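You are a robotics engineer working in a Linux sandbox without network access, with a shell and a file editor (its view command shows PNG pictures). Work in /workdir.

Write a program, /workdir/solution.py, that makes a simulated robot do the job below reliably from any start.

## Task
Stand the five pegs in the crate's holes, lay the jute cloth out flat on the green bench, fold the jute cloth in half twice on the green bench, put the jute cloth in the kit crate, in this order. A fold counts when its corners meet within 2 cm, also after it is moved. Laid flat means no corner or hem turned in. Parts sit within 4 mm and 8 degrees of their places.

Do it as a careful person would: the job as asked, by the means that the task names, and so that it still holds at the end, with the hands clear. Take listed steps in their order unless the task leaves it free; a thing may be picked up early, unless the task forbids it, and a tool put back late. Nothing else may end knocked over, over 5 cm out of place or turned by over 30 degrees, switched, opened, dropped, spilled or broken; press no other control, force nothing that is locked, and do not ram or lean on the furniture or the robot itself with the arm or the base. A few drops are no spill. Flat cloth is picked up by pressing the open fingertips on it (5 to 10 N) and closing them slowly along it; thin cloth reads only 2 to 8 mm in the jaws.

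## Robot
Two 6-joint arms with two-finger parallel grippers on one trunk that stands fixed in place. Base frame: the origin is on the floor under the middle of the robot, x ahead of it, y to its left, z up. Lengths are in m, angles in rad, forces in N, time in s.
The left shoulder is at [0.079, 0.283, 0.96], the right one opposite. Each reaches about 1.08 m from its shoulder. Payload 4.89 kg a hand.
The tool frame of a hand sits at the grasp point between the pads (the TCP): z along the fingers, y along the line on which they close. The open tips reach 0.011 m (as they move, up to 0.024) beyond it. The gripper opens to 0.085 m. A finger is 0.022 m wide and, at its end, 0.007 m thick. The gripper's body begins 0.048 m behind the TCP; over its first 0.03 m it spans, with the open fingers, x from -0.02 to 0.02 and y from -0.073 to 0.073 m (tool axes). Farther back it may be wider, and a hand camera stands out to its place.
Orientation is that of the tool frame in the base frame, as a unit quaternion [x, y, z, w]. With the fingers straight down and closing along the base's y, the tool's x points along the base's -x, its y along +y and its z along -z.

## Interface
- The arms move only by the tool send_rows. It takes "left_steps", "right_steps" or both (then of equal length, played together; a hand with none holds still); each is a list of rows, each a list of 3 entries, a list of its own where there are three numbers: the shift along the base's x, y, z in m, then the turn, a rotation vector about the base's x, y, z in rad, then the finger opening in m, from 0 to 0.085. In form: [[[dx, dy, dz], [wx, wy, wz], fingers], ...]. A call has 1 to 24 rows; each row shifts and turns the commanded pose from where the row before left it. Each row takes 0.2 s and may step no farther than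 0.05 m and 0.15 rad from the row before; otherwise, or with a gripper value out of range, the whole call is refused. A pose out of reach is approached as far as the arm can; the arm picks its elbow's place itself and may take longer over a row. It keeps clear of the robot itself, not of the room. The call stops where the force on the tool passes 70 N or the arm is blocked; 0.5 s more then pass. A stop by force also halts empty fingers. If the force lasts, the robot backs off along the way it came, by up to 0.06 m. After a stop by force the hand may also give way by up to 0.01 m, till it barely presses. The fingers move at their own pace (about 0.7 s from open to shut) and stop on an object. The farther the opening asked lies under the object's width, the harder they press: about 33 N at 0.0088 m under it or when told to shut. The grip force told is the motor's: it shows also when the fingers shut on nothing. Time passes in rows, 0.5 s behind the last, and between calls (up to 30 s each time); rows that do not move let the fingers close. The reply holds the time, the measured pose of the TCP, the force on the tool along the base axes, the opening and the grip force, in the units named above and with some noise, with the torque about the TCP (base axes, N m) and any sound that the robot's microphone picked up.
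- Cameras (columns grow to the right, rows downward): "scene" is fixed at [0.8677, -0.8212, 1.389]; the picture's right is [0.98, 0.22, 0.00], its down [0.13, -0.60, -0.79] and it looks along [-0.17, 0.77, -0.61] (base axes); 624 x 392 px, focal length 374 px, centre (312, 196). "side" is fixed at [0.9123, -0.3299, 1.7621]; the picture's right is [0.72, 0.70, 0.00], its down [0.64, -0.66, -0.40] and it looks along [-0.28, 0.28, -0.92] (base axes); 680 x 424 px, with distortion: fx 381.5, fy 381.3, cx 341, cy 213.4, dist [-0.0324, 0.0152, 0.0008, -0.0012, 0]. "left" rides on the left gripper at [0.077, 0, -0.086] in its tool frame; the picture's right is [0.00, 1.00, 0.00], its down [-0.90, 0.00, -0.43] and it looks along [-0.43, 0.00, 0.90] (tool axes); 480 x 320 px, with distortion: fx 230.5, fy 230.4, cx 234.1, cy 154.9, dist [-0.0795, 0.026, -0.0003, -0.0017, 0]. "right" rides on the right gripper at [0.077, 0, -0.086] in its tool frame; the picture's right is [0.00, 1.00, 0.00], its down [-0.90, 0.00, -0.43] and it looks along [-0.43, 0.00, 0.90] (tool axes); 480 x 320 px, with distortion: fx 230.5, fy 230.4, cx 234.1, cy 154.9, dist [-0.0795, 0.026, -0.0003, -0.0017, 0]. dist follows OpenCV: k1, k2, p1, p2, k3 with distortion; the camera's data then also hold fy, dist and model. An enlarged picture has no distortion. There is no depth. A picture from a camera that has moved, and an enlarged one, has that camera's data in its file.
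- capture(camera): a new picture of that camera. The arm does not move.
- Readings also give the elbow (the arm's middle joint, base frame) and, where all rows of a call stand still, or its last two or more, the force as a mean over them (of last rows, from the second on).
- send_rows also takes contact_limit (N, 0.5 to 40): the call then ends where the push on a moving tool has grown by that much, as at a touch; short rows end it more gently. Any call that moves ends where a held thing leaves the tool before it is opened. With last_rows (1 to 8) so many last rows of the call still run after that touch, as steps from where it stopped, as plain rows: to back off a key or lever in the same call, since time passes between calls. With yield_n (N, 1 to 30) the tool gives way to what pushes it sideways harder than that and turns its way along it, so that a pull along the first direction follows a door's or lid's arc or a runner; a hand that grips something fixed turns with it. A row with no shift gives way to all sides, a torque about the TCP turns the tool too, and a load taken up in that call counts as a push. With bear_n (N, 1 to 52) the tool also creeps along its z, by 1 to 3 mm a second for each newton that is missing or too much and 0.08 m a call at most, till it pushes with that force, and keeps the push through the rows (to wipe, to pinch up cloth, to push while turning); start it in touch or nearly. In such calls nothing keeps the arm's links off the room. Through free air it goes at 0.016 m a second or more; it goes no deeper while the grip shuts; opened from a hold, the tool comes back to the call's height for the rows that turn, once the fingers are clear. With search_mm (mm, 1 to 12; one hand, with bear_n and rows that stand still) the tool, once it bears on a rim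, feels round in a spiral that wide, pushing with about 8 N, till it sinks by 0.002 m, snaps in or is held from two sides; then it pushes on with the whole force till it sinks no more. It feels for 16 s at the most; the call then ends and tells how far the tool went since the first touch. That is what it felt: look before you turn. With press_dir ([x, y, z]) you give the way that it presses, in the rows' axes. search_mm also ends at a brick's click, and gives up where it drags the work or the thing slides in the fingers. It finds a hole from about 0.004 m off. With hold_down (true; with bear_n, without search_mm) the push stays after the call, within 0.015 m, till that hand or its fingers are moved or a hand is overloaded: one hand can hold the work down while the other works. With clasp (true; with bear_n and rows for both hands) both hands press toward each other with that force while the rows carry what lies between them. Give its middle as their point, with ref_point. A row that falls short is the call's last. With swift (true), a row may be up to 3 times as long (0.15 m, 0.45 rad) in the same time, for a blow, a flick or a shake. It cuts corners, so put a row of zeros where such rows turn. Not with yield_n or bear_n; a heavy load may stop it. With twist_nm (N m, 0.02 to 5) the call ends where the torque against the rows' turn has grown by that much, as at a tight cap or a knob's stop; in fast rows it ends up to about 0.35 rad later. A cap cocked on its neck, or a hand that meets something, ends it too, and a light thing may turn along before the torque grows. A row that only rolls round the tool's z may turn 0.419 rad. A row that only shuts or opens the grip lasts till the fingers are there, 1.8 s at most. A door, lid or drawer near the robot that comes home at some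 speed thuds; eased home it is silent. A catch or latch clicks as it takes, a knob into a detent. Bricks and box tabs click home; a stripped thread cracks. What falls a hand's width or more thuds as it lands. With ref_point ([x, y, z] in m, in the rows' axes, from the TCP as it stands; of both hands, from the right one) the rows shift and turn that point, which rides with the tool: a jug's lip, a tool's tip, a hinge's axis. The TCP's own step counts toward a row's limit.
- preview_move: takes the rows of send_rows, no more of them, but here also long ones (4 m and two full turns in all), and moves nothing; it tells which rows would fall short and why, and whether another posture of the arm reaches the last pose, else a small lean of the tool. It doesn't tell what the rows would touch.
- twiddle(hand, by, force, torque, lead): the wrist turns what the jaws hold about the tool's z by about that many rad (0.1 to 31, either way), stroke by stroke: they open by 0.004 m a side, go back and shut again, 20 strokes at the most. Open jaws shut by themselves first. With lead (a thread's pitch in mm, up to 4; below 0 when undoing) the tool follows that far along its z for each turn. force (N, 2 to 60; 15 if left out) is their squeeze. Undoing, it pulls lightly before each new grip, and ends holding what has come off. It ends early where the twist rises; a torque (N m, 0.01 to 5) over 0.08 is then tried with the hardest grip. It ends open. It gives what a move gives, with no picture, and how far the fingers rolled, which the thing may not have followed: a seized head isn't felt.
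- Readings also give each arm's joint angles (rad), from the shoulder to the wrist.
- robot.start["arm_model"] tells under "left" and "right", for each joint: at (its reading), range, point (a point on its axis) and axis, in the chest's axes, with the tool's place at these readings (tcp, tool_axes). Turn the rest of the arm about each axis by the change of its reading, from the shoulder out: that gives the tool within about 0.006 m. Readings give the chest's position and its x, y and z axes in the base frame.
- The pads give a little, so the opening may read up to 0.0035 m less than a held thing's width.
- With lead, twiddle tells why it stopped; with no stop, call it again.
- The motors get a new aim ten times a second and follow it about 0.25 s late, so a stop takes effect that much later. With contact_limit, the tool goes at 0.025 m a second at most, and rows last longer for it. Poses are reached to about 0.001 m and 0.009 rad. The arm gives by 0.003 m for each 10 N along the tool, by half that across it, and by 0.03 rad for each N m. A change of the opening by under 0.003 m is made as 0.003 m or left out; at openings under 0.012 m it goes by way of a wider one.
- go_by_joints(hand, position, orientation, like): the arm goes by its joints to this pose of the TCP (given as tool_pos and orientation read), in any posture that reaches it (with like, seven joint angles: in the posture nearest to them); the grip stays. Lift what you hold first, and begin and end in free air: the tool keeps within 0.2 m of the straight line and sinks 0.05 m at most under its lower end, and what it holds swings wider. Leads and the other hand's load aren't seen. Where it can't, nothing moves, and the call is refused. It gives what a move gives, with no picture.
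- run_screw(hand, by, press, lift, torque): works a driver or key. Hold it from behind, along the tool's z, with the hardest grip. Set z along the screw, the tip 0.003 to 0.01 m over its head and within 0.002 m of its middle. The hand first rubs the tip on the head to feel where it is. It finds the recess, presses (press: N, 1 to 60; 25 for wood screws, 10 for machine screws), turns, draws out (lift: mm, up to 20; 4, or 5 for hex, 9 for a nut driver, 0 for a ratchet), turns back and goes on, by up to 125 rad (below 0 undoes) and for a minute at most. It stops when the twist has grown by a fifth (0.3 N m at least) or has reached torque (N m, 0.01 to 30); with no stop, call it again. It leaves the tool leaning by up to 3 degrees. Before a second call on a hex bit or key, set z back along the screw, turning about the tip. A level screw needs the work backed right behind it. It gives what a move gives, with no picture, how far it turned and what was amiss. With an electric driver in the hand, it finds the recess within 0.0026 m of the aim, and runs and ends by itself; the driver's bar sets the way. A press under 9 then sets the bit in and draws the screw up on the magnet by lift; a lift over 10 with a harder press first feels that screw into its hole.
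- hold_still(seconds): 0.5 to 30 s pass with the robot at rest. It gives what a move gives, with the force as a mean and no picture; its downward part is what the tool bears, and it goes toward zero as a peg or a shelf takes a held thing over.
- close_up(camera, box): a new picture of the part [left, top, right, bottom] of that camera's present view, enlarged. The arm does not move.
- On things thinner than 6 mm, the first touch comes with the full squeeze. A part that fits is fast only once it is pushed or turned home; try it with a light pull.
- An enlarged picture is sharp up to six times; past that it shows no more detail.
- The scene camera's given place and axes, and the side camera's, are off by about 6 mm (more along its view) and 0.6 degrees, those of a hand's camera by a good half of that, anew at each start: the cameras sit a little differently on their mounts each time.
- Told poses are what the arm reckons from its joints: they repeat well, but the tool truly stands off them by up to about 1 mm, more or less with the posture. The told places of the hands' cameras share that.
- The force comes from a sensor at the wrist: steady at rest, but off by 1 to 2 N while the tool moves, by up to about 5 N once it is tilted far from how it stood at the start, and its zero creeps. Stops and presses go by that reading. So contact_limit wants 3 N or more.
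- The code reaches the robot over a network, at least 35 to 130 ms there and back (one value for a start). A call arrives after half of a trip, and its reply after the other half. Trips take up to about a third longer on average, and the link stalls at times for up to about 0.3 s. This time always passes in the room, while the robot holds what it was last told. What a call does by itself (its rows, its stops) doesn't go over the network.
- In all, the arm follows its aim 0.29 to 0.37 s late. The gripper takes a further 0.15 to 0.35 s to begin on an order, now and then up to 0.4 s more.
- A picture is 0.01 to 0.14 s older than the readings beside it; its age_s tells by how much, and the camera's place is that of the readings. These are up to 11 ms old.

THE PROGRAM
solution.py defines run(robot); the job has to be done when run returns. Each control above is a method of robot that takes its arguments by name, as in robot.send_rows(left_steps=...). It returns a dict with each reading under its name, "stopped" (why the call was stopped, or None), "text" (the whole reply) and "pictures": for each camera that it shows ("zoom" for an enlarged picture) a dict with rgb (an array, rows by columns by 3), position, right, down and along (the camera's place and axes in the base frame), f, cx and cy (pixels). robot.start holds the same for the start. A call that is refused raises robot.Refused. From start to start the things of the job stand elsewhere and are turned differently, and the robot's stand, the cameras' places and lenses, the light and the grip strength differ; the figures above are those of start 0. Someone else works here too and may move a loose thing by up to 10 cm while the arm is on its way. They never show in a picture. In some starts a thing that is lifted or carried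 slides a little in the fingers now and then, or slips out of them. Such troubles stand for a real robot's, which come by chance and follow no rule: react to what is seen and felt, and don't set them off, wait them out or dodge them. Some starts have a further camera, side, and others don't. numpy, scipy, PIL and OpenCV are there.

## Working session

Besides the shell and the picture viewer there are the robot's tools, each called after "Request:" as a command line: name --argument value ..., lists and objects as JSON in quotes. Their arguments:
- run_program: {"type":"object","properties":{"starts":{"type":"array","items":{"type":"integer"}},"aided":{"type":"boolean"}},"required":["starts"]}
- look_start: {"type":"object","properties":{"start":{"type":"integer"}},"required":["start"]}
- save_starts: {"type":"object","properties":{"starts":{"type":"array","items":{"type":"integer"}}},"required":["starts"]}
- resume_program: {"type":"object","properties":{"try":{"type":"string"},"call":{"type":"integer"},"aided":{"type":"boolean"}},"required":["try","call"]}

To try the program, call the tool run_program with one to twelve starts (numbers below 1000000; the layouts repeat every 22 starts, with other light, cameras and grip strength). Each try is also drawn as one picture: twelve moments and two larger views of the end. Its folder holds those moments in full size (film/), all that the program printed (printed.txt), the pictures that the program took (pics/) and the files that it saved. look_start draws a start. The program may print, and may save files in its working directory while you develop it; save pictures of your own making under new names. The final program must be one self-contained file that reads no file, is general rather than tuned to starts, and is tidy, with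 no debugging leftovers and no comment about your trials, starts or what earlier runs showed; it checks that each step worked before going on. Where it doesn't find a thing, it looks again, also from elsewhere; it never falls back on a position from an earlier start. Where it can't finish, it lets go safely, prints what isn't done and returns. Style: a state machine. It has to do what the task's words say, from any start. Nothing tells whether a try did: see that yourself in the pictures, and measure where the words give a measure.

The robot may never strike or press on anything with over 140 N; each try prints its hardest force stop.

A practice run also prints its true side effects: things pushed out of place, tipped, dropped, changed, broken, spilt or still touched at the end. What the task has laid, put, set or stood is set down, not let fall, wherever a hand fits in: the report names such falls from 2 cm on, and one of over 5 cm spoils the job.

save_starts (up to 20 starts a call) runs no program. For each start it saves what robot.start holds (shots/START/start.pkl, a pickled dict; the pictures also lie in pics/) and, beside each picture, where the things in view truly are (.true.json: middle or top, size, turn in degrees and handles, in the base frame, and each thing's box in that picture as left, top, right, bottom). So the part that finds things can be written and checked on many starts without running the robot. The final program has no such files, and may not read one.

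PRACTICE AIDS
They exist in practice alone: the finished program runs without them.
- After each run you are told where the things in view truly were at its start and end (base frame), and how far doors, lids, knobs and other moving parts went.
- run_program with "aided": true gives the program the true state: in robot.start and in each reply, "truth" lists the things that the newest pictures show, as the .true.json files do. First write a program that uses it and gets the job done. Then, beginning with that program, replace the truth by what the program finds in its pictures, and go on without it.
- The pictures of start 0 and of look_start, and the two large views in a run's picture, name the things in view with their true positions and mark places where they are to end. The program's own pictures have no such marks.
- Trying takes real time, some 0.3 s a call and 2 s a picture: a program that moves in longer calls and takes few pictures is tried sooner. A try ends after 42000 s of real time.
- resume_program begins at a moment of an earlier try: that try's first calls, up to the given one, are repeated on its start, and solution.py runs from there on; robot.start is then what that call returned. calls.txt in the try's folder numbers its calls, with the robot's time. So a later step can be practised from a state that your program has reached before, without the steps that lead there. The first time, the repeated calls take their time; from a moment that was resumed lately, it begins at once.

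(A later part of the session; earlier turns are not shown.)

```bash
cd /workdir && for s in 25 20 6 22 27 28 35; do echo == $s; python3 dev/lg.py 074_start$s judge_cloth | cut -c1-170 | sed 's/gaps.*sizes//' | head -14; done; python3 dev/lg.py 074_start6 see_cloth | grep -v '^ *C' | sed 's/gaps.*near//' | head -7;  python3 dev/lg.py 074_start22 see_cloth | grep -v '^ *C' | sed 's/gaps.*near//' | head -9
```

```text
== 25
  13.6 n 21 judge_cloth  [246.1 224.  343.1 340.8  14.1] -> spread
  51.7 n 39 judge_cloth  [438.4 439.6 356.1 355.    4.4] -> fold_once
  90.0 n 58 judge_cloth  [215.9 222.9 360.3 360.    4.6] -> fold_twice
 153.3 n 88 judge_cloth  [110.7  83.2 333.1 298.1  16.3] -> spread
 194.9 n106 judge_cloth  [192.  419.3 274.7 358.2   9.5] -> spread
 233.7 n124 judge_cloth  [193.7 420.6 281.1 405.7  12.7] -> spread
 326.8 n165 judge_cloth  [436.5 454.3 359.4 347.   10. ] -> spread
 365.4 n182 judge_cloth  [407.3 411.1 364.1 357.    6.1] -> spread
 401.8 n199 judge_cloth  [439.7 457.  360.1 356.7  13.5] -> spread
 438.3 n216 judge_cloth  [407.3 411.  365.  357.    7. ] -> spread
 476.8 n233 judge_cloth  [436.  455.5 360.  357.5  11.3] -> spread
 515.2 n250 judge_cloth  [408.1 412.  364.  357.    5.8] -> spread
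 551.7 n267 judge_cloth  [438.9 454.4 360.6 356.6  11.3] -> spread
 590.2 n284 judge_cloth  [408.2 412.  365.  358.    6.3] -> spread
== 20
  13.8 n 21 judge_cloth  [269.2 218.7 345.7 329.9  20.5] -> spread
  51.9 n 39 judge_cloth  [439.9 439.6 357.2 359.    5.7] -> fold_once
 110.6 n 66 judge_cloth  [ 86.3 133.7 303.8 337.8  15.6] -> spread
 177.6 n 96 judge_cloth  [374.8 150.  427.3 331.   13. ] -> spread
 220.4 n114 judge_cloth  [354.2 351.9 436.3 433.   11.2] -> spread
 259.4 n131 judge_cloth  [355.2 360.1 437.6 433.    5.8] -> spread
 297.5 n148 judge_cloth  [354.8 363.3 433.9 437.1  12.1] -> spread
 336.4 n165 judge_cloth  [356.1 359.2 439.8 435.    7.8] -> spread
 375.0 n182 judge_cloth  [355.1 360.9 435.1 438.   13. ] -> spread
 413.5 n199 judge_cloth  [353.8 364.5 438.1 433.    9.8] -> spread
 451.6 n216 judge_cloth  [349.2 335.6 432.9 383.6  19.1] -> spread
 490.1 n233 judge_cloth  [349.7 364.7 393.5 423.    8.2] -> spread
 528.4 n250 judge_cloth  [350.  362.  434.2 385.   14. ] -> spread
 568.2 n267 judge_cloth  [312.  367.5 425.3 428.   10.4] -> spread
== 6
  14.7 n 21 judge_cloth  [242.  222.1 343.1 339.8  12.7] -> spread
  75.1 n 49 judge_cloth  [ 25.8 114.5 354.3 395.2  10.9] -> spread
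 117.2 n 67 judge_cloth  [137.6 212.8 140.8 204.4   8.7] -> spread
 126.9 n 76 judge_cloth  [138.5 212.9 139.4 204.4   8.8] -> spread
 136.5 n 85 judge_cloth  [137.1 213.2 140.8 205.4   9. ] -> spread
 146.3 n 94 judge_cloth  [137.6 212.7 138.  201.5   8.7] -> spread
 155.9 n103 judge_cloth  [138.6 211.  138.5 203.2   8.5] -> spread
 165.6 n112 judge_cloth  [136.8 210.9 141.9 205.3   9.4] -> spread
 175.2 n121 judge_cloth  [136.9 213.4 137.2 201.4   8.3] -> spread
 184.8 n130 judge_cloth  [137.6 212.5 139.5 203.4   8.7] -> spread
== 22
  13.9 n 21 judge_cloth  [242.5 222.7 346.9 347.1  12.7] -> spread
  53.2 n 39 judge_cloth  [437.8 434.7 358.2 362.    5.2] -> fold_once
 105.9 n 65 judge_cloth  [ 88.5 156.3 370.  276.3  17.7] -> spread
 147.2 n 83 judge_cloth  [209.3 129.8 127.  197.6  11.3] -> spread
 156.4 n 92 judge_cloth  [209.6 126.8 131.1 202.1  11.4] -> spread
 165.6 n101 judge_cloth  [209.8 127.  130.3 202.1  12. ] -> spread
 174.6 n110 judge_cloth  [209.6 129.  126.9 198.   12. ] -> spread
 183.8 n119 judge_cloth  [209.6 129.2 126.1 198.   11.3] -> spread
 192.9 n128 judge_cloth  [209.5 129.7 128.  198.6  11.3] -> spread
 202.1 n137 judge_cloth  [209.6 127.8 129.1 200.2  12. ] -> spread
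 211.1 n146 judge_cloth  [209.6 129.  127.  198.   11.3] -> spread
== 27
  16.4 n 21 judge_cloth  [298.3 217.1 344.5 298.   11.4] -> spread
  62.0 n 44 judge_cloth  [199.9 155.5 352.4 360.8   8.9] -> spread
 157.1 n 85 judge_cloth  [443.8 436.4 357.  353.    5. ] -> fold_once
== 28
  14.2 n 21 judge_cloth  [240.  218.2 342.2 341.   13.6] -> spread
  57.8 n 43 judge_cloth  [ 68.7 102.2 356.3 358.    7.2] -> spread
  96.0 n 60 judge_cloth  [405.7 291.2 287.8 351.   10.4] -> spread
 136.6 n 78 judge_cloth  [397.3 384.8 360.1 346.2  11.3] -> spread
 174.3 n 95 judge_cloth  [438.9 434.4 354.3 360.    4.5] -> fold_once
== 35
  15.0 n 21 judge_cloth  [244.  220.3 344.2 341.4  12.2] -> spread
  54.1 n 39 judge_cloth  [442.7 433.6 355.1 356.    5.1] -> fold_once
  93.6 n 58 judge_cloth  [218.4 220.1 359.1 361.    5.9] -> fold_twice
 143.0 n 79 judge_cloth  [222.9 216.9 169.3 179.   11. ] -> draw_onto_bench
 153.2 n 85 judge_cloth  [225.3 221.2 173.3 180.   12.2] -> stow
 193.4 n106 judge_cloth  [177.8 170.3 184.  172.1   8.5] -> draw_onto_bench
 204.2 n112 judge_cloth  [221.9 237.3 179.6 178.1   9.5] -> draw_onto_bench
 214.1 n118 judge_cloth  [220.7 239.4 179.  178.1   9.5] -> spread
 223.5 n127 judge_cloth  [225.9 241.8 182.2 150.1   8.5] -> spread
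 233.2 n136 judge_cloth  [226.  242.1 182.2 147.    6.9] -> spread
 243.0 n145 judge_cloth  [226.  241.  182.2 148.1   7.2] -> spread
 252.8 n154 judge_cloth  [226.  241.2 182.2 150.1   8.5] -> spread
 262.6 n163 judge_cloth  [226.1 242.  182.4 150.1   8.9] -> spread
 272.3 n172 judge_cloth  [225.9 241.4 182.2 150.1   8.9] -> spread
  14.7 n 21 see_cloth  [ 647.7   91.1  643.6 -252. ] far [ 889.7   86.   865.7 -253. ] lane -0.01 area 77303
  28.5 n 29 see_cloth  [ 569.6  160.   568.7 -189.1] far [ 813.7  151.   785.7 -194. ] lane -0.01 area 76805
  75.1 n 49 see_cloth  [ 768.3  228.7  680.1 -114.5] far [ 793.7  224.   779.7 -171. ] lane -0.01 area 35790
  90.7 n 57 see_cloth  [ 561.7  167.6  566.2 -172.2] far [ 633.7  143.   666.7 -223. ] lane -0.01 area 40334
 117.2 n 67 see_cloth  [ 879.2  -38.3  827.9 -169.4] far [1016.7  -33.  1029.7 -237. ] lane -0.01 area 32507
 126.9 n 76 see_cloth  [ 879.3  -39.2  828.9 -169.2] far [1017.7  -33.  1030.7 -237. ] lane -0.01 area 32514
 136.5 n 85 see_cloth  [ 879.7  -38.   828.  -169. ] far [1016.7  -33.  1029.7 -238. ] lane -0.01 area 32441
  13.9 n 21 see_cloth  [ 688.6  161.3  609.8 -176.5] far [ 926.  112.  828. -221.] lane -0.01 area 77369
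  27.7 n 29 see_cloth  [ 568.   161.9  568.  -188.1] far [ 813.  159.  786. -190.] lane -0.01 area 76577
  53.2 n 39 see_cloth  [ 603.3  157.6  607.3 -200.5] far [1041.  167. 1042. -195.] lane -0.01 area 141234
  66.0 n 46 see_cloth  [ 569.5  170.5  567.9 -187.6] far [1003.  170.  989. -191.] lane -0.01 area 123171
 105.9 n 65 see_cloth  [ 749.1  139.1  701.9 -227.9] far [ 833.  111.  845. -165.] lane -0.01 area 38376
 121.1 n 73 see_cloth  [ 557.9  160.9  562.1 -183.2] far [ 704.  129.  708. -138.] lane -0.01 area 43581
 147.2 n 83 see_cloth  [841.5 146.  850.4  19.3] far [1044.  199.  980.   12.] lane -0.01 area 24661
 156.4 n 92 see_cloth  [841.2 146.1 851.4  15.4] far [1044.  199.  978.    8.] lane -0.01 area 25183
 165.6 n101 see_cloth  [841.2 146.2 851.2  16.4] far [1044.  200.  978.    9.] lane -0.01 area 25122
```

```bash
cd /workdir && ls && cat build.sh && wc -l src/* && cat src/a_head.py src/b_view.py
```

```text
build.sh
dev
pics
runs
shots
solution.py
src
src_bak_026
src_bak_034
src_bak_040
src_bak_067
src_bak_072
src_bak_turn
start0
#!/bin/bash
cd /workdir
if [ -z "$1" ]; then cat src/[a-z]_*.py > solution.py; else cat src/[a-z]_*.py dev/wrap.py dev/$1.py > solution.py; fi
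python3 -c "import ast;ast.parse(open('solution.py').read())" && wc -l solution.py
   79 src/a_head.py
   75 src/b_view.py
  222 src/c_see.py
  171 src/d_arms.py
  300 src/e_pegs.py
  249 src/f_cloth.py
   96 src/g_run.py
 1192 total
"""Stands five pegs in the crate's holes, spreads the jute cloth, folds it twice and lays it in the crate.

The left hand draws each peg by its head and passes it to the right hand, which sets it.  Whenever the
cloth has to be lifted it is first slid a little over the bench's front edge, so that the jaws can take
it by its faces without curling a corner.  Every place comes from the pictures of the two hand cameras;
the bench is taken to stand square to the robot.
"""
import re
from collections import Counter, namedtuple
from contextlib import suppress
from itertools import combinations

import cv2
import numpy as np
from scipy import ndimage, optimize
from scipy.spatial.transform import Rotation

STEPS = ("stand the pegs in the crate", "lay the cloth flat", "fold it once", "fold it twice", "put it in the crate")
HANDS = ("left", "right")
SIDE = {"left": 1, "right": -1}
X, Y, Z = np.eye(3)

# Sizes of the robot and of the things, in metres.
FULL_GAP = 0.085
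ARM_LENGTH, WRIST_OFFSET, WRIST_LINK, HAND_LENGTH = 0.805, 0.133, 0.1, 0.242
PEG_COUNT = 5
PEG_SPAN = 0.101  # from the middle of the head to the tip
HEAD_WIDTH, SHAFT_WIDTH = 0.024, 0.009
HOLE_PITCH, HOLE_DEPTH, RAIL_HEIGHT = 0.048, 0.035, 0.040
PEG_LEAN = 0.015  # how far a standing peg's head may seem off its hole
HEAD_HEIGHT = RAIL_HEIGHT - HOLE_DEPTH + PEG_SPAN  # over the bench, in the block as in the crate
CRATE_LENGTH, CRATE_WIDTH, RAIL_WIDTH, CRATE_WALL = 0.33, 0.24, 0.044, 0.006
CLOTH_LENGTH, CLOTH_WIDTH = 0.436, 0.355
CLOTH_SHAPES = ((CLOTH_LENGTH, CLOTH_WIDTH), (CLOTH_LENGTH / 2, CLOTH_WIDTH), (CLOTH_LENGTH / 2, CLOTH_WIDTH / 2))
BLOCK_RIM = 0.022  # from a peg to the block's side

# How things are held: lengths in metres, angles in radians.
HEAD_PITCH = 0.3  # between the left hand and a peg that it draws
SHAFT_PITCH = 0.9  # between the right hand and a peg that it sets
SHAFT_GRIP = 0.045  # from the head to the right hand's grip
EDGE_PITCH = 1.15  # of a hand that takes cloth at the bench's edge
OVERHANG = 0.024
HEM_INSET = 0.012  # from the cloth's side to the middle of a finger
PRESS_ROWS = 12  # still rows in which the fingertips settle on the cloth
CLOSING = (0.06, 0.048, 0.036, 0.024, 0.013, 0, 0)  # the openings by which one finger closes on the other
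SIDE_PITCH = 0.5  # of the hand that takes the once folded cloth by its side
SIDE_GRIP, SIDE_DEPTH = 0.062, 0.034  # from the crease to that grip, and from the side to its fingertips
SPRING_BACK = (0.012, 0.006, 0)  # how far inside their place the near corners are let go, as they spring outward
# The second fold: the part of the way gone, and the near hand's height, part of its half roll, and pitch.
FOLD_ARC = ((0.25, 0.1, 0.33, 1.5), (0.5, 0.135, 0.52, 1.57), (0.72, 0.1, 0.72, 1.55), (0.86, 0.05, 0.92, 1.4),
            (0.94, 0.022, 1, 1.3), (1, 0.016, 1, 1.25))

MOST_SETBACKS, MOST_VISITS = 8, 16  # in the whole job, and to one state


class Setback(Exception):
    """A step did not work out; the job looks again and goes on from what it finds."""


def unit(v):
    return np.asarray(v, float) / np.linalg.norm(v)


def at(point, z):
    return np.array([point[0], point[1], z], float)


def heading(v):
    return float(np.arctan2(v[1], v[0]))


def distance(a, b):
    return np.linalg.norm(np.subtract(a, b), axis=-1)


def nearest(points, goal, within):
    """The point nearest to goal, or None if none is that near."""
    return min((p for p in points if distance(p, goal) < within), key=lambda p: distance(p, goal), default=None)


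# ---------------------------------------------------------------- cameras

class View:
    """A picture with its camera.

    mount is the camera's shift and turn from its told place, in its own axes.  Colours are given
    relative to green, the bench's colour in this camera, which takes out the light and the colour cast.
    """

    def __init__(self, picture, mount=np.zeros(6), green=1.0):
        told = np.array([picture["right"], picture["down"], picture["along"]], float)
        self.rgb = (np.asarray(picture["rgb"]) / green).astype(np.float32)
        self.pos = np.asarray(picture["position"], float) + mount[:3] @ told
        self.axes = Rotation.from_rotvec(mount[3:]).as_matrix().T @ told
        self.focus = np.array([picture["f"], picture.get("fy", picture["f"])], float)
        self.centre = np.array([picture["cx"], picture["cy"]], float) - 0.5
        self.dist = picture.get("dist", np.zeros(5))

    def pixels(self, points):
        local = (points - self.pos) @ self.axes.T
        x, y = np.moveaxis(local[..., :2] / np.maximum(local[..., 2:], 1e-3), -1, 0)
        k1, k2, p1, p2, k3 = self.dist
        r2 = np.minimum(x * x + y * y, 3.0)
        radial = 1 + r2 * (k1 + r2 * (k2 + r2 * k3))
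        bent = np.stack([x * radial + 2 * p1 * x * y + p2 * (r2 + 2 * x * x),
                         y * radial + 2 * p2 * x * y + p1 * (r2 + 2 * y * y)], -1)
        return np.clip(bent, -9, 9) * self.focus + self.centre

    def colours(self, points):
        """The colours at a two-dimensional array of points; black where they are out of the picture."""
        return cv2.remap(self.rgb, self.pixels(points).astype(np.float32), None, cv2.INTER_LINEAR)

    def ray(self, point):
        return self.pos, unit(point - self.pos)

    def hide_fingers(self, pos, rot):
        """Blacks out the corners of the picture in which the fully open fingers stand."""
        tips = pos + rot.apply([(0.012, side * (FULL_GAP / 2 - 0.006), 0.012) for side in (-1, 1)])
        (left, row), (right, _) = self.pixels(tips).astype(int)
        self.rgb[row:, :left] = self.rgb[row:, right:] = 0


def mount_error(picture, pos, rot):
    """How a hand's camera sits off its told place, from the outline of the fully open pads."""
    stretches = (((-0.011, 0, -0.012), (-0.011, 0, 0.006), (-1, 0, 0)),
                 ((-0.006, 0, 0.0112), (0.006, 0, 0.0112), (0, 0, 1)),
                 ((0.0103, 0.001, 0.0093), (0.0103, 0.006, 0.0093), (0.4, 0, 0.3)))
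    inner, outer = (pos + rot.apply([(point + Y * FULL_GAP / 2 + side * np.array(out)) * (1, finger, 1)
                                     for first, last, out in stretches for finger in (-1, 1)
                                     for point in np.linspace(first, last, 10)]) for side in (-0.001, 0.001))

    def contrast(view, shifts):
        moved = -shifts[:, None] @ view.axes
        step = np.abs(view.colours(inner + moved) - view.colours(outer + moved)).sum(-1)
        return np.sqrt(step).sum(-1)

    def mount(values):
        return np.r_[values[:3], 0, 0, 20 * values[3]]

    shifts = np.mgrid[-9:10, -9:10, -14:15].reshape(3, -1).T * 0.001
    rough = np.r_[shifts[np.argmax(contrast(View(picture), shifts))], 0]
    fit = optimize.minimize(lambda values: -contrast(View(picture, mount(values)), np.zeros((1, 3)))[0], rough,
                            method="Nelder-Mead",
                            options={"initial_simplex": rough + 0.0005 * np.eye(5, 4), "xatol": 2e-5, "fatol": 0.1})
    return mount(fit.x)


def bench_green(pictures):
    pixels = np.concatenate([np.reshape(p["rgb"], (-1, 3)) for p in pictures]).astype(float)
    green = pixels[pixels[:, 1] > 1.12 * np.maximum(pixels[:, 0], pixels[:, 2]) + 3]
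    if len(green) < len(pixels) / 50:
        raise Setback("the green bench is not in sight")
    return np.median(green, axis=0)
```

```bash
cd /workdir && cat src/c_see.py
```

```text
# ---------------------------------------------------------------- finding things

def tints(colours):
    """Red and blue relative to green, and the brightness; all three are 1 on the bench."""
    red, green, blue = np.moveaxis(colours + 0.05, -1, 0)
    return red / green, blue / green, green / 1.05


def is_bench(colours):
    red, blue, bright = tints(colours)
    return (red < 1.18) & (blue < 1.17) & (blue > 0.7) & (bright > 0.2)


def is_yellow(colours, glossy=False):
    """A glossy yellow may be the paler the brighter it is."""
    red, blue, bright = tints(colours)
    return (red > 1.25) & (blue < (np.clip(0.2 + 0.4 * bright, 0.66, 0.9) if glossy else 0.58))


def is_brown(colours):
    red, blue, _ = tints(colours)
    return (red > 1.3) & (blue > 0.55) & (blue < 1.1)


def disc(radius):
    return cv2.getStructuringElement(cv2.MORPH_ELLIPSE, (2 * radius + 1,) * 2)


def morph(mask, how, radius):
    return cv2.morphologyEx(mask.astype(np.uint8), how, disc(radius)) > 0


def regions(mask):
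    """The connected parts of a mask as index arrays, largest first."""
    labels, _ = ndimage.label(mask)
    return sorted(ndimage.value_indices(labels, ignore_value=0).values(), key=lambda cells: -len(cells[0]))


def level_grid(middle, half_x, half_y):
    """The points of a level rectangle, a millimetre apart, with x along the first axis."""
    x, y = np.arange(-half_x, half_x, 0.001), np.arange(-half_y, half_y, 0.001)
    return middle + x[:, None, None] * X + y[None, :, None] * Y


def find_front(view, middle):
    """The x of the bench's front edge, near middle; None if it does not show."""
    points = level_grid(middle, 0.2, 0.25)
    colours = view.colours(points)
    parts = regions(morph(is_bench(colours), cv2.MORPH_OPEN, 3))
    if not parts:
        return None
    rows, columns = parts[0]
    first = ndimage.minimum(rows, columns, np.unique(columns))
    row = int(np.median(first))
    if row < 10 or np.mean(np.abs(first - row) < 4) < 0.4 or not colours[row - 10, len(colours[0]) // 2].any():
        return None
    return points[row, 0, 0] - 0.0005


def find_holes(view, middle, half_x, half_y):
    """Middles of the round dark spots in pale wood, on the level of middle."""
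    points = level_grid(middle, half_x, half_y)
    colours = view.colours(points)
    shade = np.log(colours[..., 0] + 0.1)
    ring = disc(10) - np.pad(disc(8), 2)
    rim = cv2.erode(ndimage.gaussian_filter(shade, 1), ring)
    deep = (rim - ndimage.gaussian_filter(shade, 2) > 0.15) & (rim > 0.15)
    holes = []
    for cells in regions(deep):
        hole = points[cells].mean(0)
        near = distance(points, hole) < 0.009
        weight = np.clip((np.percentile(shade[near], 70) - shade[near] - 0.08) / 0.15, 0, 1)
        if weight.sum() > 30 and np.average(is_yellow(colours[near]), weights=weight) < 0.5:
            holes.append(np.average(points[near], axis=0, weights=weight))
    return holes


def find_heads(view, middle, half_x, half_y):
    """Middles of the heads of standing pegs, on the level of middle."""
    points = level_grid(middle, half_x, half_y)
    room = ndimage.distance_transform_edt(ndimage.binary_fill_holes(is_yellow(view.colours(points), True)))
    return [np.average(points[cells], axis=0, weights=room[cells] - 9) for cells in regions(room > 9.5)]


def find_row(points, slack, within):
    """Five evenly spaced places from right to left with one of the points at each; None if there are none."""
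    rows = []
    for first, last in combinations(sorted(points, key=lambda p: p[1]), 2):
        if abs(distance(first, last) / (HOLE_PITCH * (PEG_COUNT - 1)) - 1) < slack:
            found = [nearest(points, place, within) for place in np.linspace(first, last, PEG_COUNT)]
            if all(p is not None for p in found):
                steps = np.arange(PEG_COUNT)
                step, start = np.polyfit(steps, found, 1)
                row = start + steps[:, None] * step
                rows.append((distance(row, found).sum(), row))
    return min(rows, key=lambda r: r[0])[1] if rows else None


def find_tip(view, peg):
    """The ray to the tip of a held peg that is about where peg (head, tip) says; None if it does not show."""
    axis, sight = unit(peg[1] - peg[0]), unit(peg[1] - view.pos)
    side = unit(np.cross(axis, sight))
    ahead = np.cross(sight, side)
    along, across = np.arange(-0.016, 0.025, 0.00025), np.arange(-0.012, 0.012, 0.00025)
    points = peg[1] + along[:, None, None] * ahead + across[None, :, None] * side
    parts = [cells for cells in regions(is_yellow(view.colours(points))) if cells[0].min() == 0]
    if not parts or not 20 < parts[0][0].max() < len(along) - 2:
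        return None
    rows, columns = parts[0]
    end = along[rows.max()] - 0.002 * abs(axis @ sight)
    return view.ray(peg[1] + end * ahead + across[columns[rows > rows.max() - 16]].mean() * side)


def find_lying(view, middle, half_x, half_y):
    """Head and tip of each yellow thing that looks like a single peg lying on the level of middle."""
    points = level_grid(middle, half_x, half_y)
    pegs = []
    for cells in regions(morph(is_yellow(view.colours(points)), cv2.MORPH_CLOSE, 3)):
        spots = points[cells]
        if not 350 < len(spots) < 2500:
            continue
        axis = np.linalg.eigh(np.cov(spots.T))[1][:, -1]
        along, across = np.array([axis, np.cross(Z, axis)]) @ (spots - spots.mean(0)).T
        if np.ptp(across[along > along.max() - 0.015]) > np.ptp(across[along < along.min() + 0.015]):
            along = -along
        head = (along < along.min() + 0.03) & (np.abs(across) > 0.007)
        if 0.06 < np.ptp(along) < 0.15 and head.any():
            pegs.append(np.array([spots[head].mean(0), spots[along > along.max() - 0.002].mean(0)]))
    return pegs


def fit_peg(guess, slack, head_rays=(), tip_rays=(), tip_level=None):
    """Head and tip of a peg from rays to them; slack tells how far each may be from the guess."""
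    def misfit(values):
        peg = values.reshape(2, 3)
        terms = [((peg - guess) / np.reshape(slack, (2, 1))).ravel(), [(distance(*peg) - PEG_SPAN) / 0.001]]
        for end, rays in zip(peg, (head_rays, tip_rays)):
            terms += [np.cross(end - origin, way) / 0.0005 for origin, way in rays]
        if tip_level is not None:
            terms.append([(peg[1, 2] - tip_level) / 0.0002])
        return np.concatenate(terms)

    return optimize.least_squares(misfit, np.ravel(guess), x_scale=0.001).x.reshape(2, 3)


class Footprint:
    """A rectangle on the bench; left and right are the y of its outermost corners."""

    def __init__(self, middle, along, length, width):
        self.middle, self.along, self.across = middle, along, np.cross(Z, along)
        self.half = np.array([length, width]) / 2
        self.left, self.right = middle[1] + np.array([1, -1]) * (self.half @ np.abs([along[1], along[0]]))

    def covers(self, points, margin):
        offset = (points - self.middle) @ np.array([self.along, self.across]).T
        return (np.abs(offset) < self.half + margin).all(-1)


class Crate(Footprint):
    """The crate, placed by the row of holes in its near rail (from right to left)."""

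    def __init__(self, holes):
        self.holes, self.rail = holes, holes.mean(0)
        along = np.cross(unit(holes[-1] - holes[0]), Z)
        super().__init__(self.rail + along * (CRATE_LENGTH - RAIL_WIDTH) / 2, along, CRATE_LENGTH, CRATE_WIDTH)
        self.floor = at(self.middle + along * (RAIL_WIDTH - CRATE_WALL) / 2, self.rail[2] - HOLE_DEPTH)


def block_under(heads):
    middle, size, turn = cv2.minAreaRect(np.float32(heads)[:, :2].copy())
    return Footprint(at(middle, 0), Rotation.from_euler("z", turn, degrees=True).apply(X), *np.add(size, 2 * BLOCK_RIM))


def find_cloth(views, points, others):
    """Those of the points that the cloth covers; others are the footprints of the wooden things."""
    brown = np.any([is_brown(view.colours(points)) for view in views], axis=0)
    for other in others:
        brown &= ~other.covers(points, 0.008)
    parts = regions(morph(morph(brown, cv2.MORPH_OPEN, 3), cv2.MORPH_ERODE, 2))
    if not parts or len(parts[0][0]) < 1000:
        raise Setback("the cloth is not in sight")
    return points[parts[0]]


def newly_covered(before, after, points):
    """The area of pale wood at those points that cloth has come to cover between two pictures."""
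    gain = tints(after.colours(points))[0] - tints(before.colours(points))[0]
    return (ndimage.gaussian_filter(gain, 2) > 0.06).sum() * 1e-6


def corner(points, a, b):
    """The corner of a patch whose two edges there face the ways a and b."""
    near = points[distance(points, points[np.argmax(points @ (a + b))]) < 0.022]
    return a * (near @ a).max() + b * (near @ b).max() + Z * near[0, 2]


def near_hem(cloth):
    """The two ends of the cloth's longest straight edge that faces the robot."""
    hull = cv2.approxPolyDP(cv2.convexHull(cloth[:, :2].astype(np.float32)), 0.008, True)[:, 0]
    edges = np.roll(hull, -1, 0) - hull
    across = -unit(at(edges[np.argmin(edges[:, 1])], 0))
    return {hand: corner(cloth, np.cross(Z, across), SIDE[hand] * across) for hand in HANDS}


def narrowed(hem):
    """The hem, or of a much longer edge a part that is as long as a hem."""
    edge = hem["left"] - hem["right"]
    return hem | {"left": hem["right"] + unit(edge) * CLOTH_WIDTH} if np.linalg.norm(edge) > 1.1 * CLOTH_WIDTH else hem


def far_corners(cloth):
    return {hand: corner(cloth, X, SIDE[hand] * Y) for hand in HANDS}


def measure_cloth(cloth):
    """The lengths of its two sides, the widths of its two ends, and how much of a corner is missing at most."""
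    near, far = near_hem(cloth), far_corners(cloth)
    return (np.array([distance(near[hand], far[hand]) for hand in HANDS]),
            np.array([distance(*ends.values()) for ends in (near, far)]),
            max(distance(cloth, end).min() for end in (*near.values(), *far.values())))
```

```bash
cd /workdir && cat src/d_arms.py src/e_pegs.py
```

```text
# ---------------------------------------------------------------- moving

Pose = namedtuple("Pose", "pos rot gap", defaults=(None, None, None))  # what is left out stays as it is


def upright(yaw):
    """Fingers straight down; at yaw 0 they close along y and the camera is on the robot's side."""
    return Rotation.from_euler("z", yaw) * Rotation.from_quat([0, 1, 0, 0])


def lean(rot, toward, angle):
    """rot with the fingers swung toward a level direction."""
    return Rotation.from_rotvec(np.cross(unit(toward), Z) * angle) * rot


def pitched(toward, angle):
    """Fingers swung toward a level direction, closing across it, with the camera beneath them."""
    return lean(upright(heading(toward)), toward, angle)


def edgewise(side, pitch=0.0):
    """Fingers swung forward, closing in the plane of that swing; side +1 has the camera on the right."""
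    return lean(upright(side * np.pi / 2), X, pitch)


def tip_reach(gap):
    """How far the fingertips stand beyond the TCP."""
    return np.interp(gap, (0.02, 0.04, 0.06, FULL_GAP), (0.024, 0.022, 0.0185, 0.011))


def by_tips(tips, rot, gap=None):
    return Pose(tips - rot.apply(Z) * tip_reach(gap or 0), rot, gap)


def rolled(tips, roll, pitch):
    """The pose of shut fingers that took cloth at the bench's edge and have since made that part of a half roll."""
    return by_tips(tips, edgewise(1, pitch) * Rotation.from_rotvec(Z * np.pi * roll))


def shifted(pose, shift):
    return pose._replace(pos=pose.pos + shift)


class Arms:
    """Both arms: their latest readings, their cameras, and moves along straight legs."""

    def __init__(self, robot):
        self.robot = robot
        self.reply = robot.start
        self.asked = dict.fromkeys(HANDS, FULL_GAP)
        self.loaded = set()
        self.cameras = {}
        chest = np.array(robot.start["chest position"])
        self.shoulder = {hand: chest + robot.start["arm_model"][hand]["point"][0] for hand in HANDS}

    def pos(self, hand):
        return np.array(self.reply[hand + "_tool_pos"])

    def rot(self, hand):
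        return Rotation.from_quat(self.reply[hand + "_orientation"])

    def gap(self, hand):
        return self.reply[hand + "_finger_gap"]

    def tips(self, hand):
        return self.pos(hand) + self.rot(hand).apply(Z) * tip_reach(self.gap(hand))

    def to_tool(self, hand, points):
        return self.rot(hand).inv().apply(points - self.pos(hand))

    def to_base(self, hand, points):
        return self.pos(hand) + self.rot(hand).apply(points)

    def holds(self, hand):
        return self.asked[hand] == 0 and self.gap(hand) > 0.0007

    def outward(self, hand, point):
        return unit(at(point - self.shoulder[hand], 0))

    def reaches(self, hand, pose):
        fingers = pose.rot.apply(Z)
        wrist = pose.pos - HAND_LENGTH * fingers - self.shoulder[hand]
        out = np.sqrt(max(wrist[0] ** 2 + wrist[1] ** 2 - WRIST_OFFSET ** 2, 0))
        plane = heading(wrist) + SIDE[hand] * np.arctan2(WRIST_OFFSET, out)
        pitch = np.arctan2(fingers @ (np.cos(plane), np.sin(plane), 0), -fingers[2])
        return np.hypot(out - WRIST_LINK * np.cos(pitch), wrist[2] - WRIST_LINK * np.sin(pitch)) < ARM_LENGTH

    def reaching(self, hand, tips, rot, gap=None, toward=X):
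        """The pose with the fingertips there, leaning as much further as the arm's length asks."""
        for angle in np.arange(0, 0.91, 0.05):
            pose = by_tips(np.asarray(tips), lean(rot, toward, angle), gap)
            if self.reaches(hand, pose):
                break
        return pose

    def capture(self, hand):
        return self.robot.capture(camera=hand)["pictures"][hand]

    def look(self, hand):
        view = View(self.capture(hand), *self.cameras[hand])
        if self.asked[hand] == FULL_GAP:
            view.hide_fingers(self.pos(hand), self.rot(hand))
        return view

    def rows(self, paths, steps):
        """The rows of each hand from where it stands, and the leg that each row belongs to."""
        now = {hand: Pose(self.pos(hand), self.rot(hand), self.asked[hand]) for hand in paths}
        rows, legs = {hand: [] for hand in paths}, []
        for leg, step in enumerate(steps):
            changes = {}
            for hand, path in paths.items():
                goal = Pose(*(old if new is None else new for new, old in zip(path[leg], now[hand])))
                changes[hand] = goal.pos - now[hand].pos, (goal.rot * now[hand].rot.inv()).as_rotvec()
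                now[hand] = goal
            count = max(int(max(np.linalg.norm(shift) / step, np.linalg.norm(turn) / 0.14)) + 1
                        for shift, turn in changes.values())
            for hand, (shift, turn) in changes.items():
                rows[hand] += [[(shift / count).tolist(), (turn / count).tolist(), float(now[hand].gap)]] * count
            legs += [leg] * count
        return rows, legs

    def follow(self, paths, step=0.045, **options):
        """Takes the hands through their poses in time with each other; step is the way per row, or one for each leg.

        Returns whether a contact_limit ended the move.
        """
        steps = np.broadcast_to(step, len(next(iter(paths.values()))))
        rows, legs = self.rows(paths, steps)
        for first in range(0, len(legs), 24):
            sent = {hand: rows[hand][first:first + 24] for hand in paths}
            self.reply = self.robot.send_rows(**{hand + "_steps": sent[hand] for hand in paths}, **options)
            stopped, text = self.reply["stopped"], self.reply["text"]
            cut = re.search(r"stopped in row (\d+)", text)
            row = min(first + int(cut[1]) if cut else first + 24, len(legs)) - 1
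            self.asked.update({hand: rows[hand][row][2] for hand in paths})
            self.loaded -= {hand for hand in paths if self.asked[hand] > 0}
            for hand in self.loaded:
                if not self.holds(hand):
                    raise Setback(f"the {hand} hand lost its hold")
            if "out of reach" in text:
                raise Setback("a place is out of reach")
            if stopped and "left the tool" in stopped and not options and len(legs) > row + 1:
                return self.follow({hand: self.rest_of(path, legs[row]) for hand, path in paths.items()},
                                   steps[legs[row]:])
            if stopped and "contact_limit" in options:
                return True
            if stopped:
                raise Setback(stopped)
        return False

    @staticmethod
    def rest_of(path, leg):
        """The path from that leg on, its first pose filled in from the earlier ones."""
        filled = (next((value for value in reversed(values) if value is not None), None)
                  for values in zip(*path[:leg + 1]))
        return [Pose(*filled), *path[leg + 1:]]

    def move(self, step=0.045, **goals):
        """Takes the hands straight to their poses and lets them settle."""
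        self.follow({hand: [goal, Pose()] for hand, goal in goals.items()}, step)

    def feel(self, hand, goal, step, force):
        """Moves gently; returns whether the hand, or what it holds, met something on the way."""
        return self.follow({hand: [goal]}, step, contact_limit=force)

    def confirm_grip(self, hand, least, most):
        if not least < self.gap(hand) < most:
            raise Setback(f"the {hand} hand did not get hold")
        self.loaded.add(hand)


# ---------------------------------------------------------------- the job

class Job:
    """A state machine: each state is a method that does one step and returns the next state."""

    def __init__(self, robot):
        self.arms = Arms(robot)
        self.top = self.front = self.crate = None  # the bench's height, its front edge's x, the crate
        self.free = []  # numbers of the empty holes
        self.block_spot = None  # where standing pegs were last seen
        self.drawn = []  # where the heads of the drawn pegs stood
        self.target = None  # the peg to take next: its head, or head and tip of a fallen one
        self.peg = None  # head and tip of the held peg in the tool frame
        self.cloth = None  # the points that the cloth covered at the last look
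        self.folds = -1  # how often the cloth has been folded since it lay flat
        self.empty_crate = None  # a view of the crate just before the cloth goes in
        self.fumbles = 0  # failed tries with the present peg
        self.done = 0  # how many of the STEPS are done

    # ---- getting to know the place

    def survey(self):
        self.calibrate()
        self.find_crate()
        guess = self.crate.rail[0] - 0.08
        for _ in range(4):
            camera = np.array([guess + 0.03, self.crate.left, self.top])
            self.arms.move(right=Pose(camera + (0.04, 0, 0.2), lean(upright(0), X, -0.35)))
            edge = find_front(self.arms.look("right"), camera)
            if edge is not None and 0 < camera[0] - edge < 0.07:
                self.front = edge
                return self.choose_peg
            guess = guess - 0.1 if edge is None else edge
        raise Setback("the bench's front edge is not in sight")

    def calibrate(self):
        """Learns how each hand's camera sits and how the bench looks in it, from three pictures."""
        arms, shots = self.arms, {hand: [] for hand in HANDS}
        height = max(arms.pos(hand)[2] for hand in HANDS)
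        for x, y in ((0.66, 0.36), (0.74, 0.3), (0.68, 0.26)):
            arms.move(**{hand: Pose(np.array([x, SIDE[hand] * y, height]), upright(0), FULL_GAP) for hand in HANDS})
            for hand in HANDS:
                shots[hand].append((arms.capture(hand), arms.pos(hand), arms.rot(hand)))
        for hand in HANDS:
            arms.cameras[hand] = (np.median([mount_error(*shot) for shot in shots[hand]], axis=0),
                                  bench_green([shot[0] for shot in shots[hand]]))

    def find_crate(self):
        """Finds the empty holes; the height of their rail, and so of the bench, follows from their spacing."""
        arms = self.arms
        height = arms.pos("right")[2]
        for x, y in ((0.68, -0.26), (0.68, -0.48), (0.8, -0.36), (0.58, -0.36), (0.72, -0.1)):
            arms.move(right=arms.reaching("right", (x, y, height), upright(0), FULL_GAP))
            holes = self.measure_row(0.35)
            if holes is not None:
                arms.move(right=self.over_rail(holes.mean(0)))
                holes = self.measure_row(arms.look("right").pos[2] - holes[0, 2])
            if holes is not None:
                self.crate, self.top = Crate(holes), holes[0, 2] - RAIL_HEIGHT
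                return
        raise Setback("the crate is not in sight")

    def measure_row(self, depth):
        view = self.arms.look("right")
        row = find_row(find_holes(view, view.pos + (0.1, 0, -depth), 0.2, 0.35), 0.35, 0.003)
        if row is None:
            return None
        return view.pos + (row - view.pos) * HOLE_PITCH / distance(row[0], row[1])

    def over_rail(self, rail):
        return self.arms.reaching("right", rail + (0.04, 0, 0.19), upright(0),
                                  None if self.arms.holds("right") else FULL_GAP)

    def read_crate(self):
        """Looks where the crate stands now and which of its holes are empty; returns the view."""
        rail = self.crate.rail
        for shift in (0 * X, 0.06 * Z - 0.04 * X, 0.06 * Z + 0.08 * Y, 0.06 * Z - 0.08 * Y):
            self.arms.move(right=self.over_rail(rail + shift))
            view = self.arms.look("right")
            holes = find_holes(view, rail, 0.2, 0.3)
            heads = [at(head, rail[2]) for head in find_heads(view, at(rail, self.top + HEAD_HEIGHT), 0.2, 0.3)]
            row = find_row(holes + heads, 0.11, PEG_LEAN)
            if row is not None:
                break
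        else:
            raise Setback("the crate is not in sight")
        seen = [nearest(holes, place, PEG_LEAN) for place in row]
        self.free = [k for k, place in enumerate(row) if nearest(heads, place, PEG_LEAN) is None]
        if distance(row, self.crate.holes).max() > PEG_LEAN:
            self.crate = Crate(row)
        if self.free:
            self.crate = Crate(self.crate.holes + np.mean([seen[k] - self.crate.holes[k] for k in self.free], axis=0))
        return view

    # ---- pegs

    def meeting_point(self):
        """Where a peg's head is while it changes hands."""
        return np.array([self.front + 0.15, self.crate.left + 0.25, self.top + 0.16])

    def choose_peg(self):
        self.read_crate()
        if not self.free:
            self.done = 1
            return self.judge_cloth
        meeting = self.meeting_point()
        spots = [meeting + (dx, dy, 0) for dx, dy in ((0, 0.28), (0.15, 0.28), (0, 0.45), (0.1, 0.12))]
        for spot in ([] if self.block_spot is None else [self.block_spot]) + spots:
            heads = self.see_standing(spot)
            if heads:
                self.block_spot = np.mean(heads, axis=0)
                self.target = min(heads, key=lambda head: distance(head, meeting))
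                return self.draw_peg
        return self.find_fallen

    def see_standing(self, spot):
        """The heads of the pegs that stand near spot: unlike lying ones, they show at one place from two sides."""
        arms, sights = self.arms, []
        for shift in (0.035 * Y, -0.035 * Y):
            arms.move(left=arms.reaching("left", at(spot + shift, self.top + 0.3), upright(0), FULL_GAP))
            sights.append(find_heads(arms.look("left"), at(spot, self.top + HEAD_HEIGHT), 0.25, 0.25))
        return [head for head in sights[1]
                if nearest(sights[0], head, 0.007) is not None and not self.crate.covers(head, 0.02)]

    def draw_peg(self):
        arms, head = self.arms, self.target
        for _ in range(3):
            outward = arms.outward("left", head)
            rot = arms.reaching("left", head + 0.06 * Z, pitched(outward, HEAD_PITCH), toward=outward).rot
            arms.move(left=Pose(head - 0.07 * rot.apply(Z), rot, 0.045))
            seen = nearest(find_heads(arms.look("left"), head, 0.15, 0.15), head, 0.15)
            if seen is None:
                raise Setback("the peg is no longer there")
            moved, head = distance(seen, head), seen
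            if moved < 0.008:
                break
            arms.move(left=Pose(arms.pos("left") + 0.02 * Z))
        self.take_peg("left", np.array([head, head - PEG_SPAN * Z]), Pose(head - 0.009 * rot.apply(Z), rot), HEAD_WIDTH)
        self.drawn.append(head)
        arms.move(0.02, left=Pose(arms.pos("left") + 0.055 * Z))
        return self.pass_peg

    def take_peg(self, hand, peg, grip, width):
        arms = self.arms
        if arms.feel(hand, grip, 0.01, 8):
            if distance(arms.pos(hand), grip.pos) > 0.006:
                raise Setback("something is in the way of the fingers")
            arms.follow({hand: [Pose(arms.pos(hand) + 0.002 * Z)]})
        arms.follow({hand: [Pose(gap=0)]})
        arms.confirm_grip(hand, width - 0.004, width + 0.003)
        self.peg = arms.to_tool(hand, peg) * (1, 0, 1)

    def peg_pitch(self):
        """The angle between the held peg and the fingers."""
        axis = self.peg[1] - self.peg[0]
        return np.arctan2(axis[0], axis[2])

    def pass_peg(self):
        """The flatter the hands have to lie for it, the higher they meet, which keeps the wrists off the bench."""
        arms, pitch = self.arms, min(self.peg_pitch(), (self.peg_pitch() + SHAFT_PITCH) / 2)
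        head, rot = self.meeting_point() + 0.25 * max(pitch - 0.7, 0) * Z, pitched(-Y, pitch)
        offer = Pose(head - rot.apply(self.peg[0]), rot)
        peg = offer.pos + rot.apply(self.peg)
        ready = shifted(self.shaft_grip(peg), 0.02 * Z - 0.09 * Y)
        arms.follow({"left": [offer, Pose(), Pose()], "right": [shifted(ready, 0.08 * Z), ready, Pose()]})
        peg = arms.to_base("left", self.peg)
        rays = [ray for ray in (find_tip(arms.look(hand), peg) for hand in HANDS) if ray is not None]
        peg = fit_peg(peg, (0.002, 0.008), tip_rays=rays)
        if arms.feel("right", self.shaft_grip(peg), 0.02, 8):
            raise Setback("the right hand met the peg")
        arms.follow({"right": [Pose(gap=0)]})
        arms.confirm_grip("right", 0.006, 0.012)
        self.peg = arms.to_tool("right", peg) * (1, 0, 1)
        arms.follow({"left": [Pose(gap=0.045)]})
        arms.move(left=Pose(arms.pos("left") - 0.06 * rot.apply(Z) + 0.02 * Z))
        return self.set_peg

    @staticmethod
    def shaft_grip(peg):
        axis = unit(peg[1] - peg[0])
        rot = pitched(Y, SHAFT_PITCH + np.arctan2(axis[1], -axis[2]))
        return Pose(peg[0] + SHAFT_GRIP * axis - 0.012 * rot.apply(Z), rot, 0.035)

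    def peg_over(self, point):
        """The right hand's pose that has its peg upright with the tip at point."""
        rot = pitched(self.crate.along, self.peg_pitch())
        return Pose(point - rot.apply(self.peg[1]), rot)

    def see_peg(self, view, tip_level=None):
        peg = self.arms.to_base("right", self.peg)
        ray = find_tip(view, peg)
        if ray is None:
            raise Setback("the peg's tip is not where it should be")
        self.peg = self.arms.to_tool("right", fit_peg(peg, (0.003, 0.005), tip_rays=[ray], tip_level=tip_level))

    def set_peg(self):
        """Rests the tip on the rail beside the hole, where one picture shows exactly how far off it is, then sets it."""
        arms, crate = self.arms, self.crate
        hole = crate.holes[self.free[0]]
        between_pegs = self.free != list(range(self.free[0], PEG_COUNT))
        entry = hole - 0.06 * crate.along if between_pegs else hole + 0.09 * crate.across
        arms.move(right=self.peg_over(entry + 0.025 * Z))
        for within in (0.012, 0.005):
            view = arms.look("right")
            self.see_peg(view)
            hole = nearest(find_holes(view, hole, 0.04, 0.04), hole, within)
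            if hole is None:
                raise Setback("the hole is no longer there")
            beside = hole + 0.013 * crate.along * (-1 if between_pegs else 0) + 0.013 * crate.across * (not between_pegs)
            arms.move(0.025, right=self.peg_over(beside + 0.012 * Z))
        if not arms.feel("right", self.peg_over(beside - 0.008 * Z), 0.002, 4):
            raise Setback("the peg did not meet the rail")
        for _ in range(3):
            self.see_peg(arms.look("right"), hole[2])
            arms.follow({"right": [Pose(arms.pos("right") + 0.004 * Z), self.peg_over(hole + 0.004 * Z), Pose()]}, 0.01)
            arms.feel("right", self.peg_over(hole - (HOLE_DEPTH + 0.003) * Z), 0.004, 5)
            if arms.to_base("right", self.peg[1])[2] < hole[2] - HOLE_DEPTH + 0.006:
                break
        else:
            raise Setback("the peg does not go into the hole")
        arms.follow({"right": [Pose(gap=0.03)]})
        back = arms.pos("right") - 0.05 * crate.along + 0.02 * Z
        arms.follow({"right": [Pose(back), Pose(back + 0.1 * Z)]}, (0.02, 0.045))
        self.fumbles = 0
        return self.choose_peg

    # ---- fallen pegs

    def standing_heads(self):
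        return [at(hole, self.top + HEAD_HEIGHT) for k, hole in enumerate(self.crate.holes) if k not in self.free]

    def lying_pegs(self, view, middle, half):
        """What looks like a lying peg in that picture and is none of those that stand in the crate."""
        return [peg for peg in find_lying(view, middle, half, half)
                if all(distance(view.ray(peg[0])[1], view.ray(head)[1]) > 0.06 for head in self.standing_heads())]

    def find_fallen(self):
        arms = self.arms
        for dx, height in ((0.13, 0.25), (0.3, 0.25), (0.02, 0.18)):
            for hand, dy in (("left", 0.45), ("right", -0.1), ("left", 0.2), ("right", 0.08), ("left", 0.7),
                             ("right", -0.3)):
                spot = np.array([self.front + dx, self.crate.left + dy, self.top + HEAD_WIDTH / 2])
                arms.move(**self.resting() | {hand: arms.reaching(hand, spot + height * Z, upright(0), FULL_GAP)})
                pegs = self.lying_pegs(arms.look(hand), spot, 0.3)
                if pegs:
                    self.target = pegs[0]
                    return self.pick_fallen
        raise Setback("no peg is in sight")

    def measure_fallen(self, hand):
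        """Head and tip of the fallen peg, from several sides."""
        arms, peg, sights = self.arms, self.target, []
        middle = peg.mean(0)
        for dx, dy in ((0.04, 0.05), (0.04, -0.05), (-0.03, 0), (0.1, 0)):
            arms.move(**self.resting() | {hand: arms.reaching(hand, middle + (dx, dy, 0.15), upright(0), FULL_GAP)})
            view = arms.look(hand)
            seen = [found for found in self.lying_pegs(view, middle, 0.15) if distance(found, peg).max() < 0.05]
            sights += [[view.ray(end) for end in found] for found in seen[:1]]
            if len(sights) == 2:
                return fit_peg(peg, (0.02, 0.02), *zip(*sights))
        raise Setback("the fallen peg does not show clearly")

    def pick_fallen(self):
        """Takes the peg by its head where the left hand can; else moves it by its shaft to where it can."""
        arms = self.arms
        hand = "left" if self.target[:, 1].mean() > self.crate.left + 0.15 else "right"
        peg = self.measure_fallen(hand)
        axis = unit(peg[1] - peg[0])
        yaw = heading(-axis)
        tries, self.fumbles = self.fumbles, self.fumbles + 1
        by_head = hand == "left" and abs(yaw) < 2.3 and tries == 0
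        if by_head:
            spot, width = peg[0], HEAD_WIDTH
        else:
            spot, width = peg[0] + axis * (0.04, 0.04, 0.07, 0.022)[tries % 4], SHAFT_WIDTH
            if np.cos(yaw) * (-1) ** (tries // 2) < -0.6:
                yaw = heading(axis)
        yaw = np.clip(yaw, -2.6, 2.6)
        grip = arms.reaching(hand, spot - 0.008 * Z, upright(yaw), width + 0.018, arms.outward(hand, spot))
        arms.follow({hand: [shifted(grip, 0.15 * Z), shifted(grip, 0.11 * Z), Pose()]})
        self.take_peg(hand, peg, grip, width)
        self.fumbles = 0
        arms.follow({hand: [Pose(at(arms.pos(hand), self.top + 0.2)), Pose(rot=pitched(X, 0.4))]}, 0.025)
        if by_head:
            return self.pass_peg
        self.lay_peg(hand)
        return self.choose_peg

    def lay_peg(self, hand):
        """Lays the held peg down under the meeting point, its tip to the left."""
        arms, side = self.arms, np.sign(self.peg_pitch())
        rot = pitched(-side * Y, side * max(abs(self.peg_pitch()) - np.pi / 2, -0.8))
        held = rot.apply(self.peg)
        low = Pose(at(self.meeting_point(), self.top) - at(held[0], held[:, 2].min()), rot)
        arms.follow({hand: [Pose(rot=upright(0)), shifted(low, 0.15 * Z), shifted(low, 0.05 * Z)]})
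        arms.feel(hand, low, 0.005, 4)
        arms.follow({hand: [Pose(gap=0.04)]})
        arms.follow({hand: [Pose(arms.pos(hand) + 0.15 * Z)]})
```

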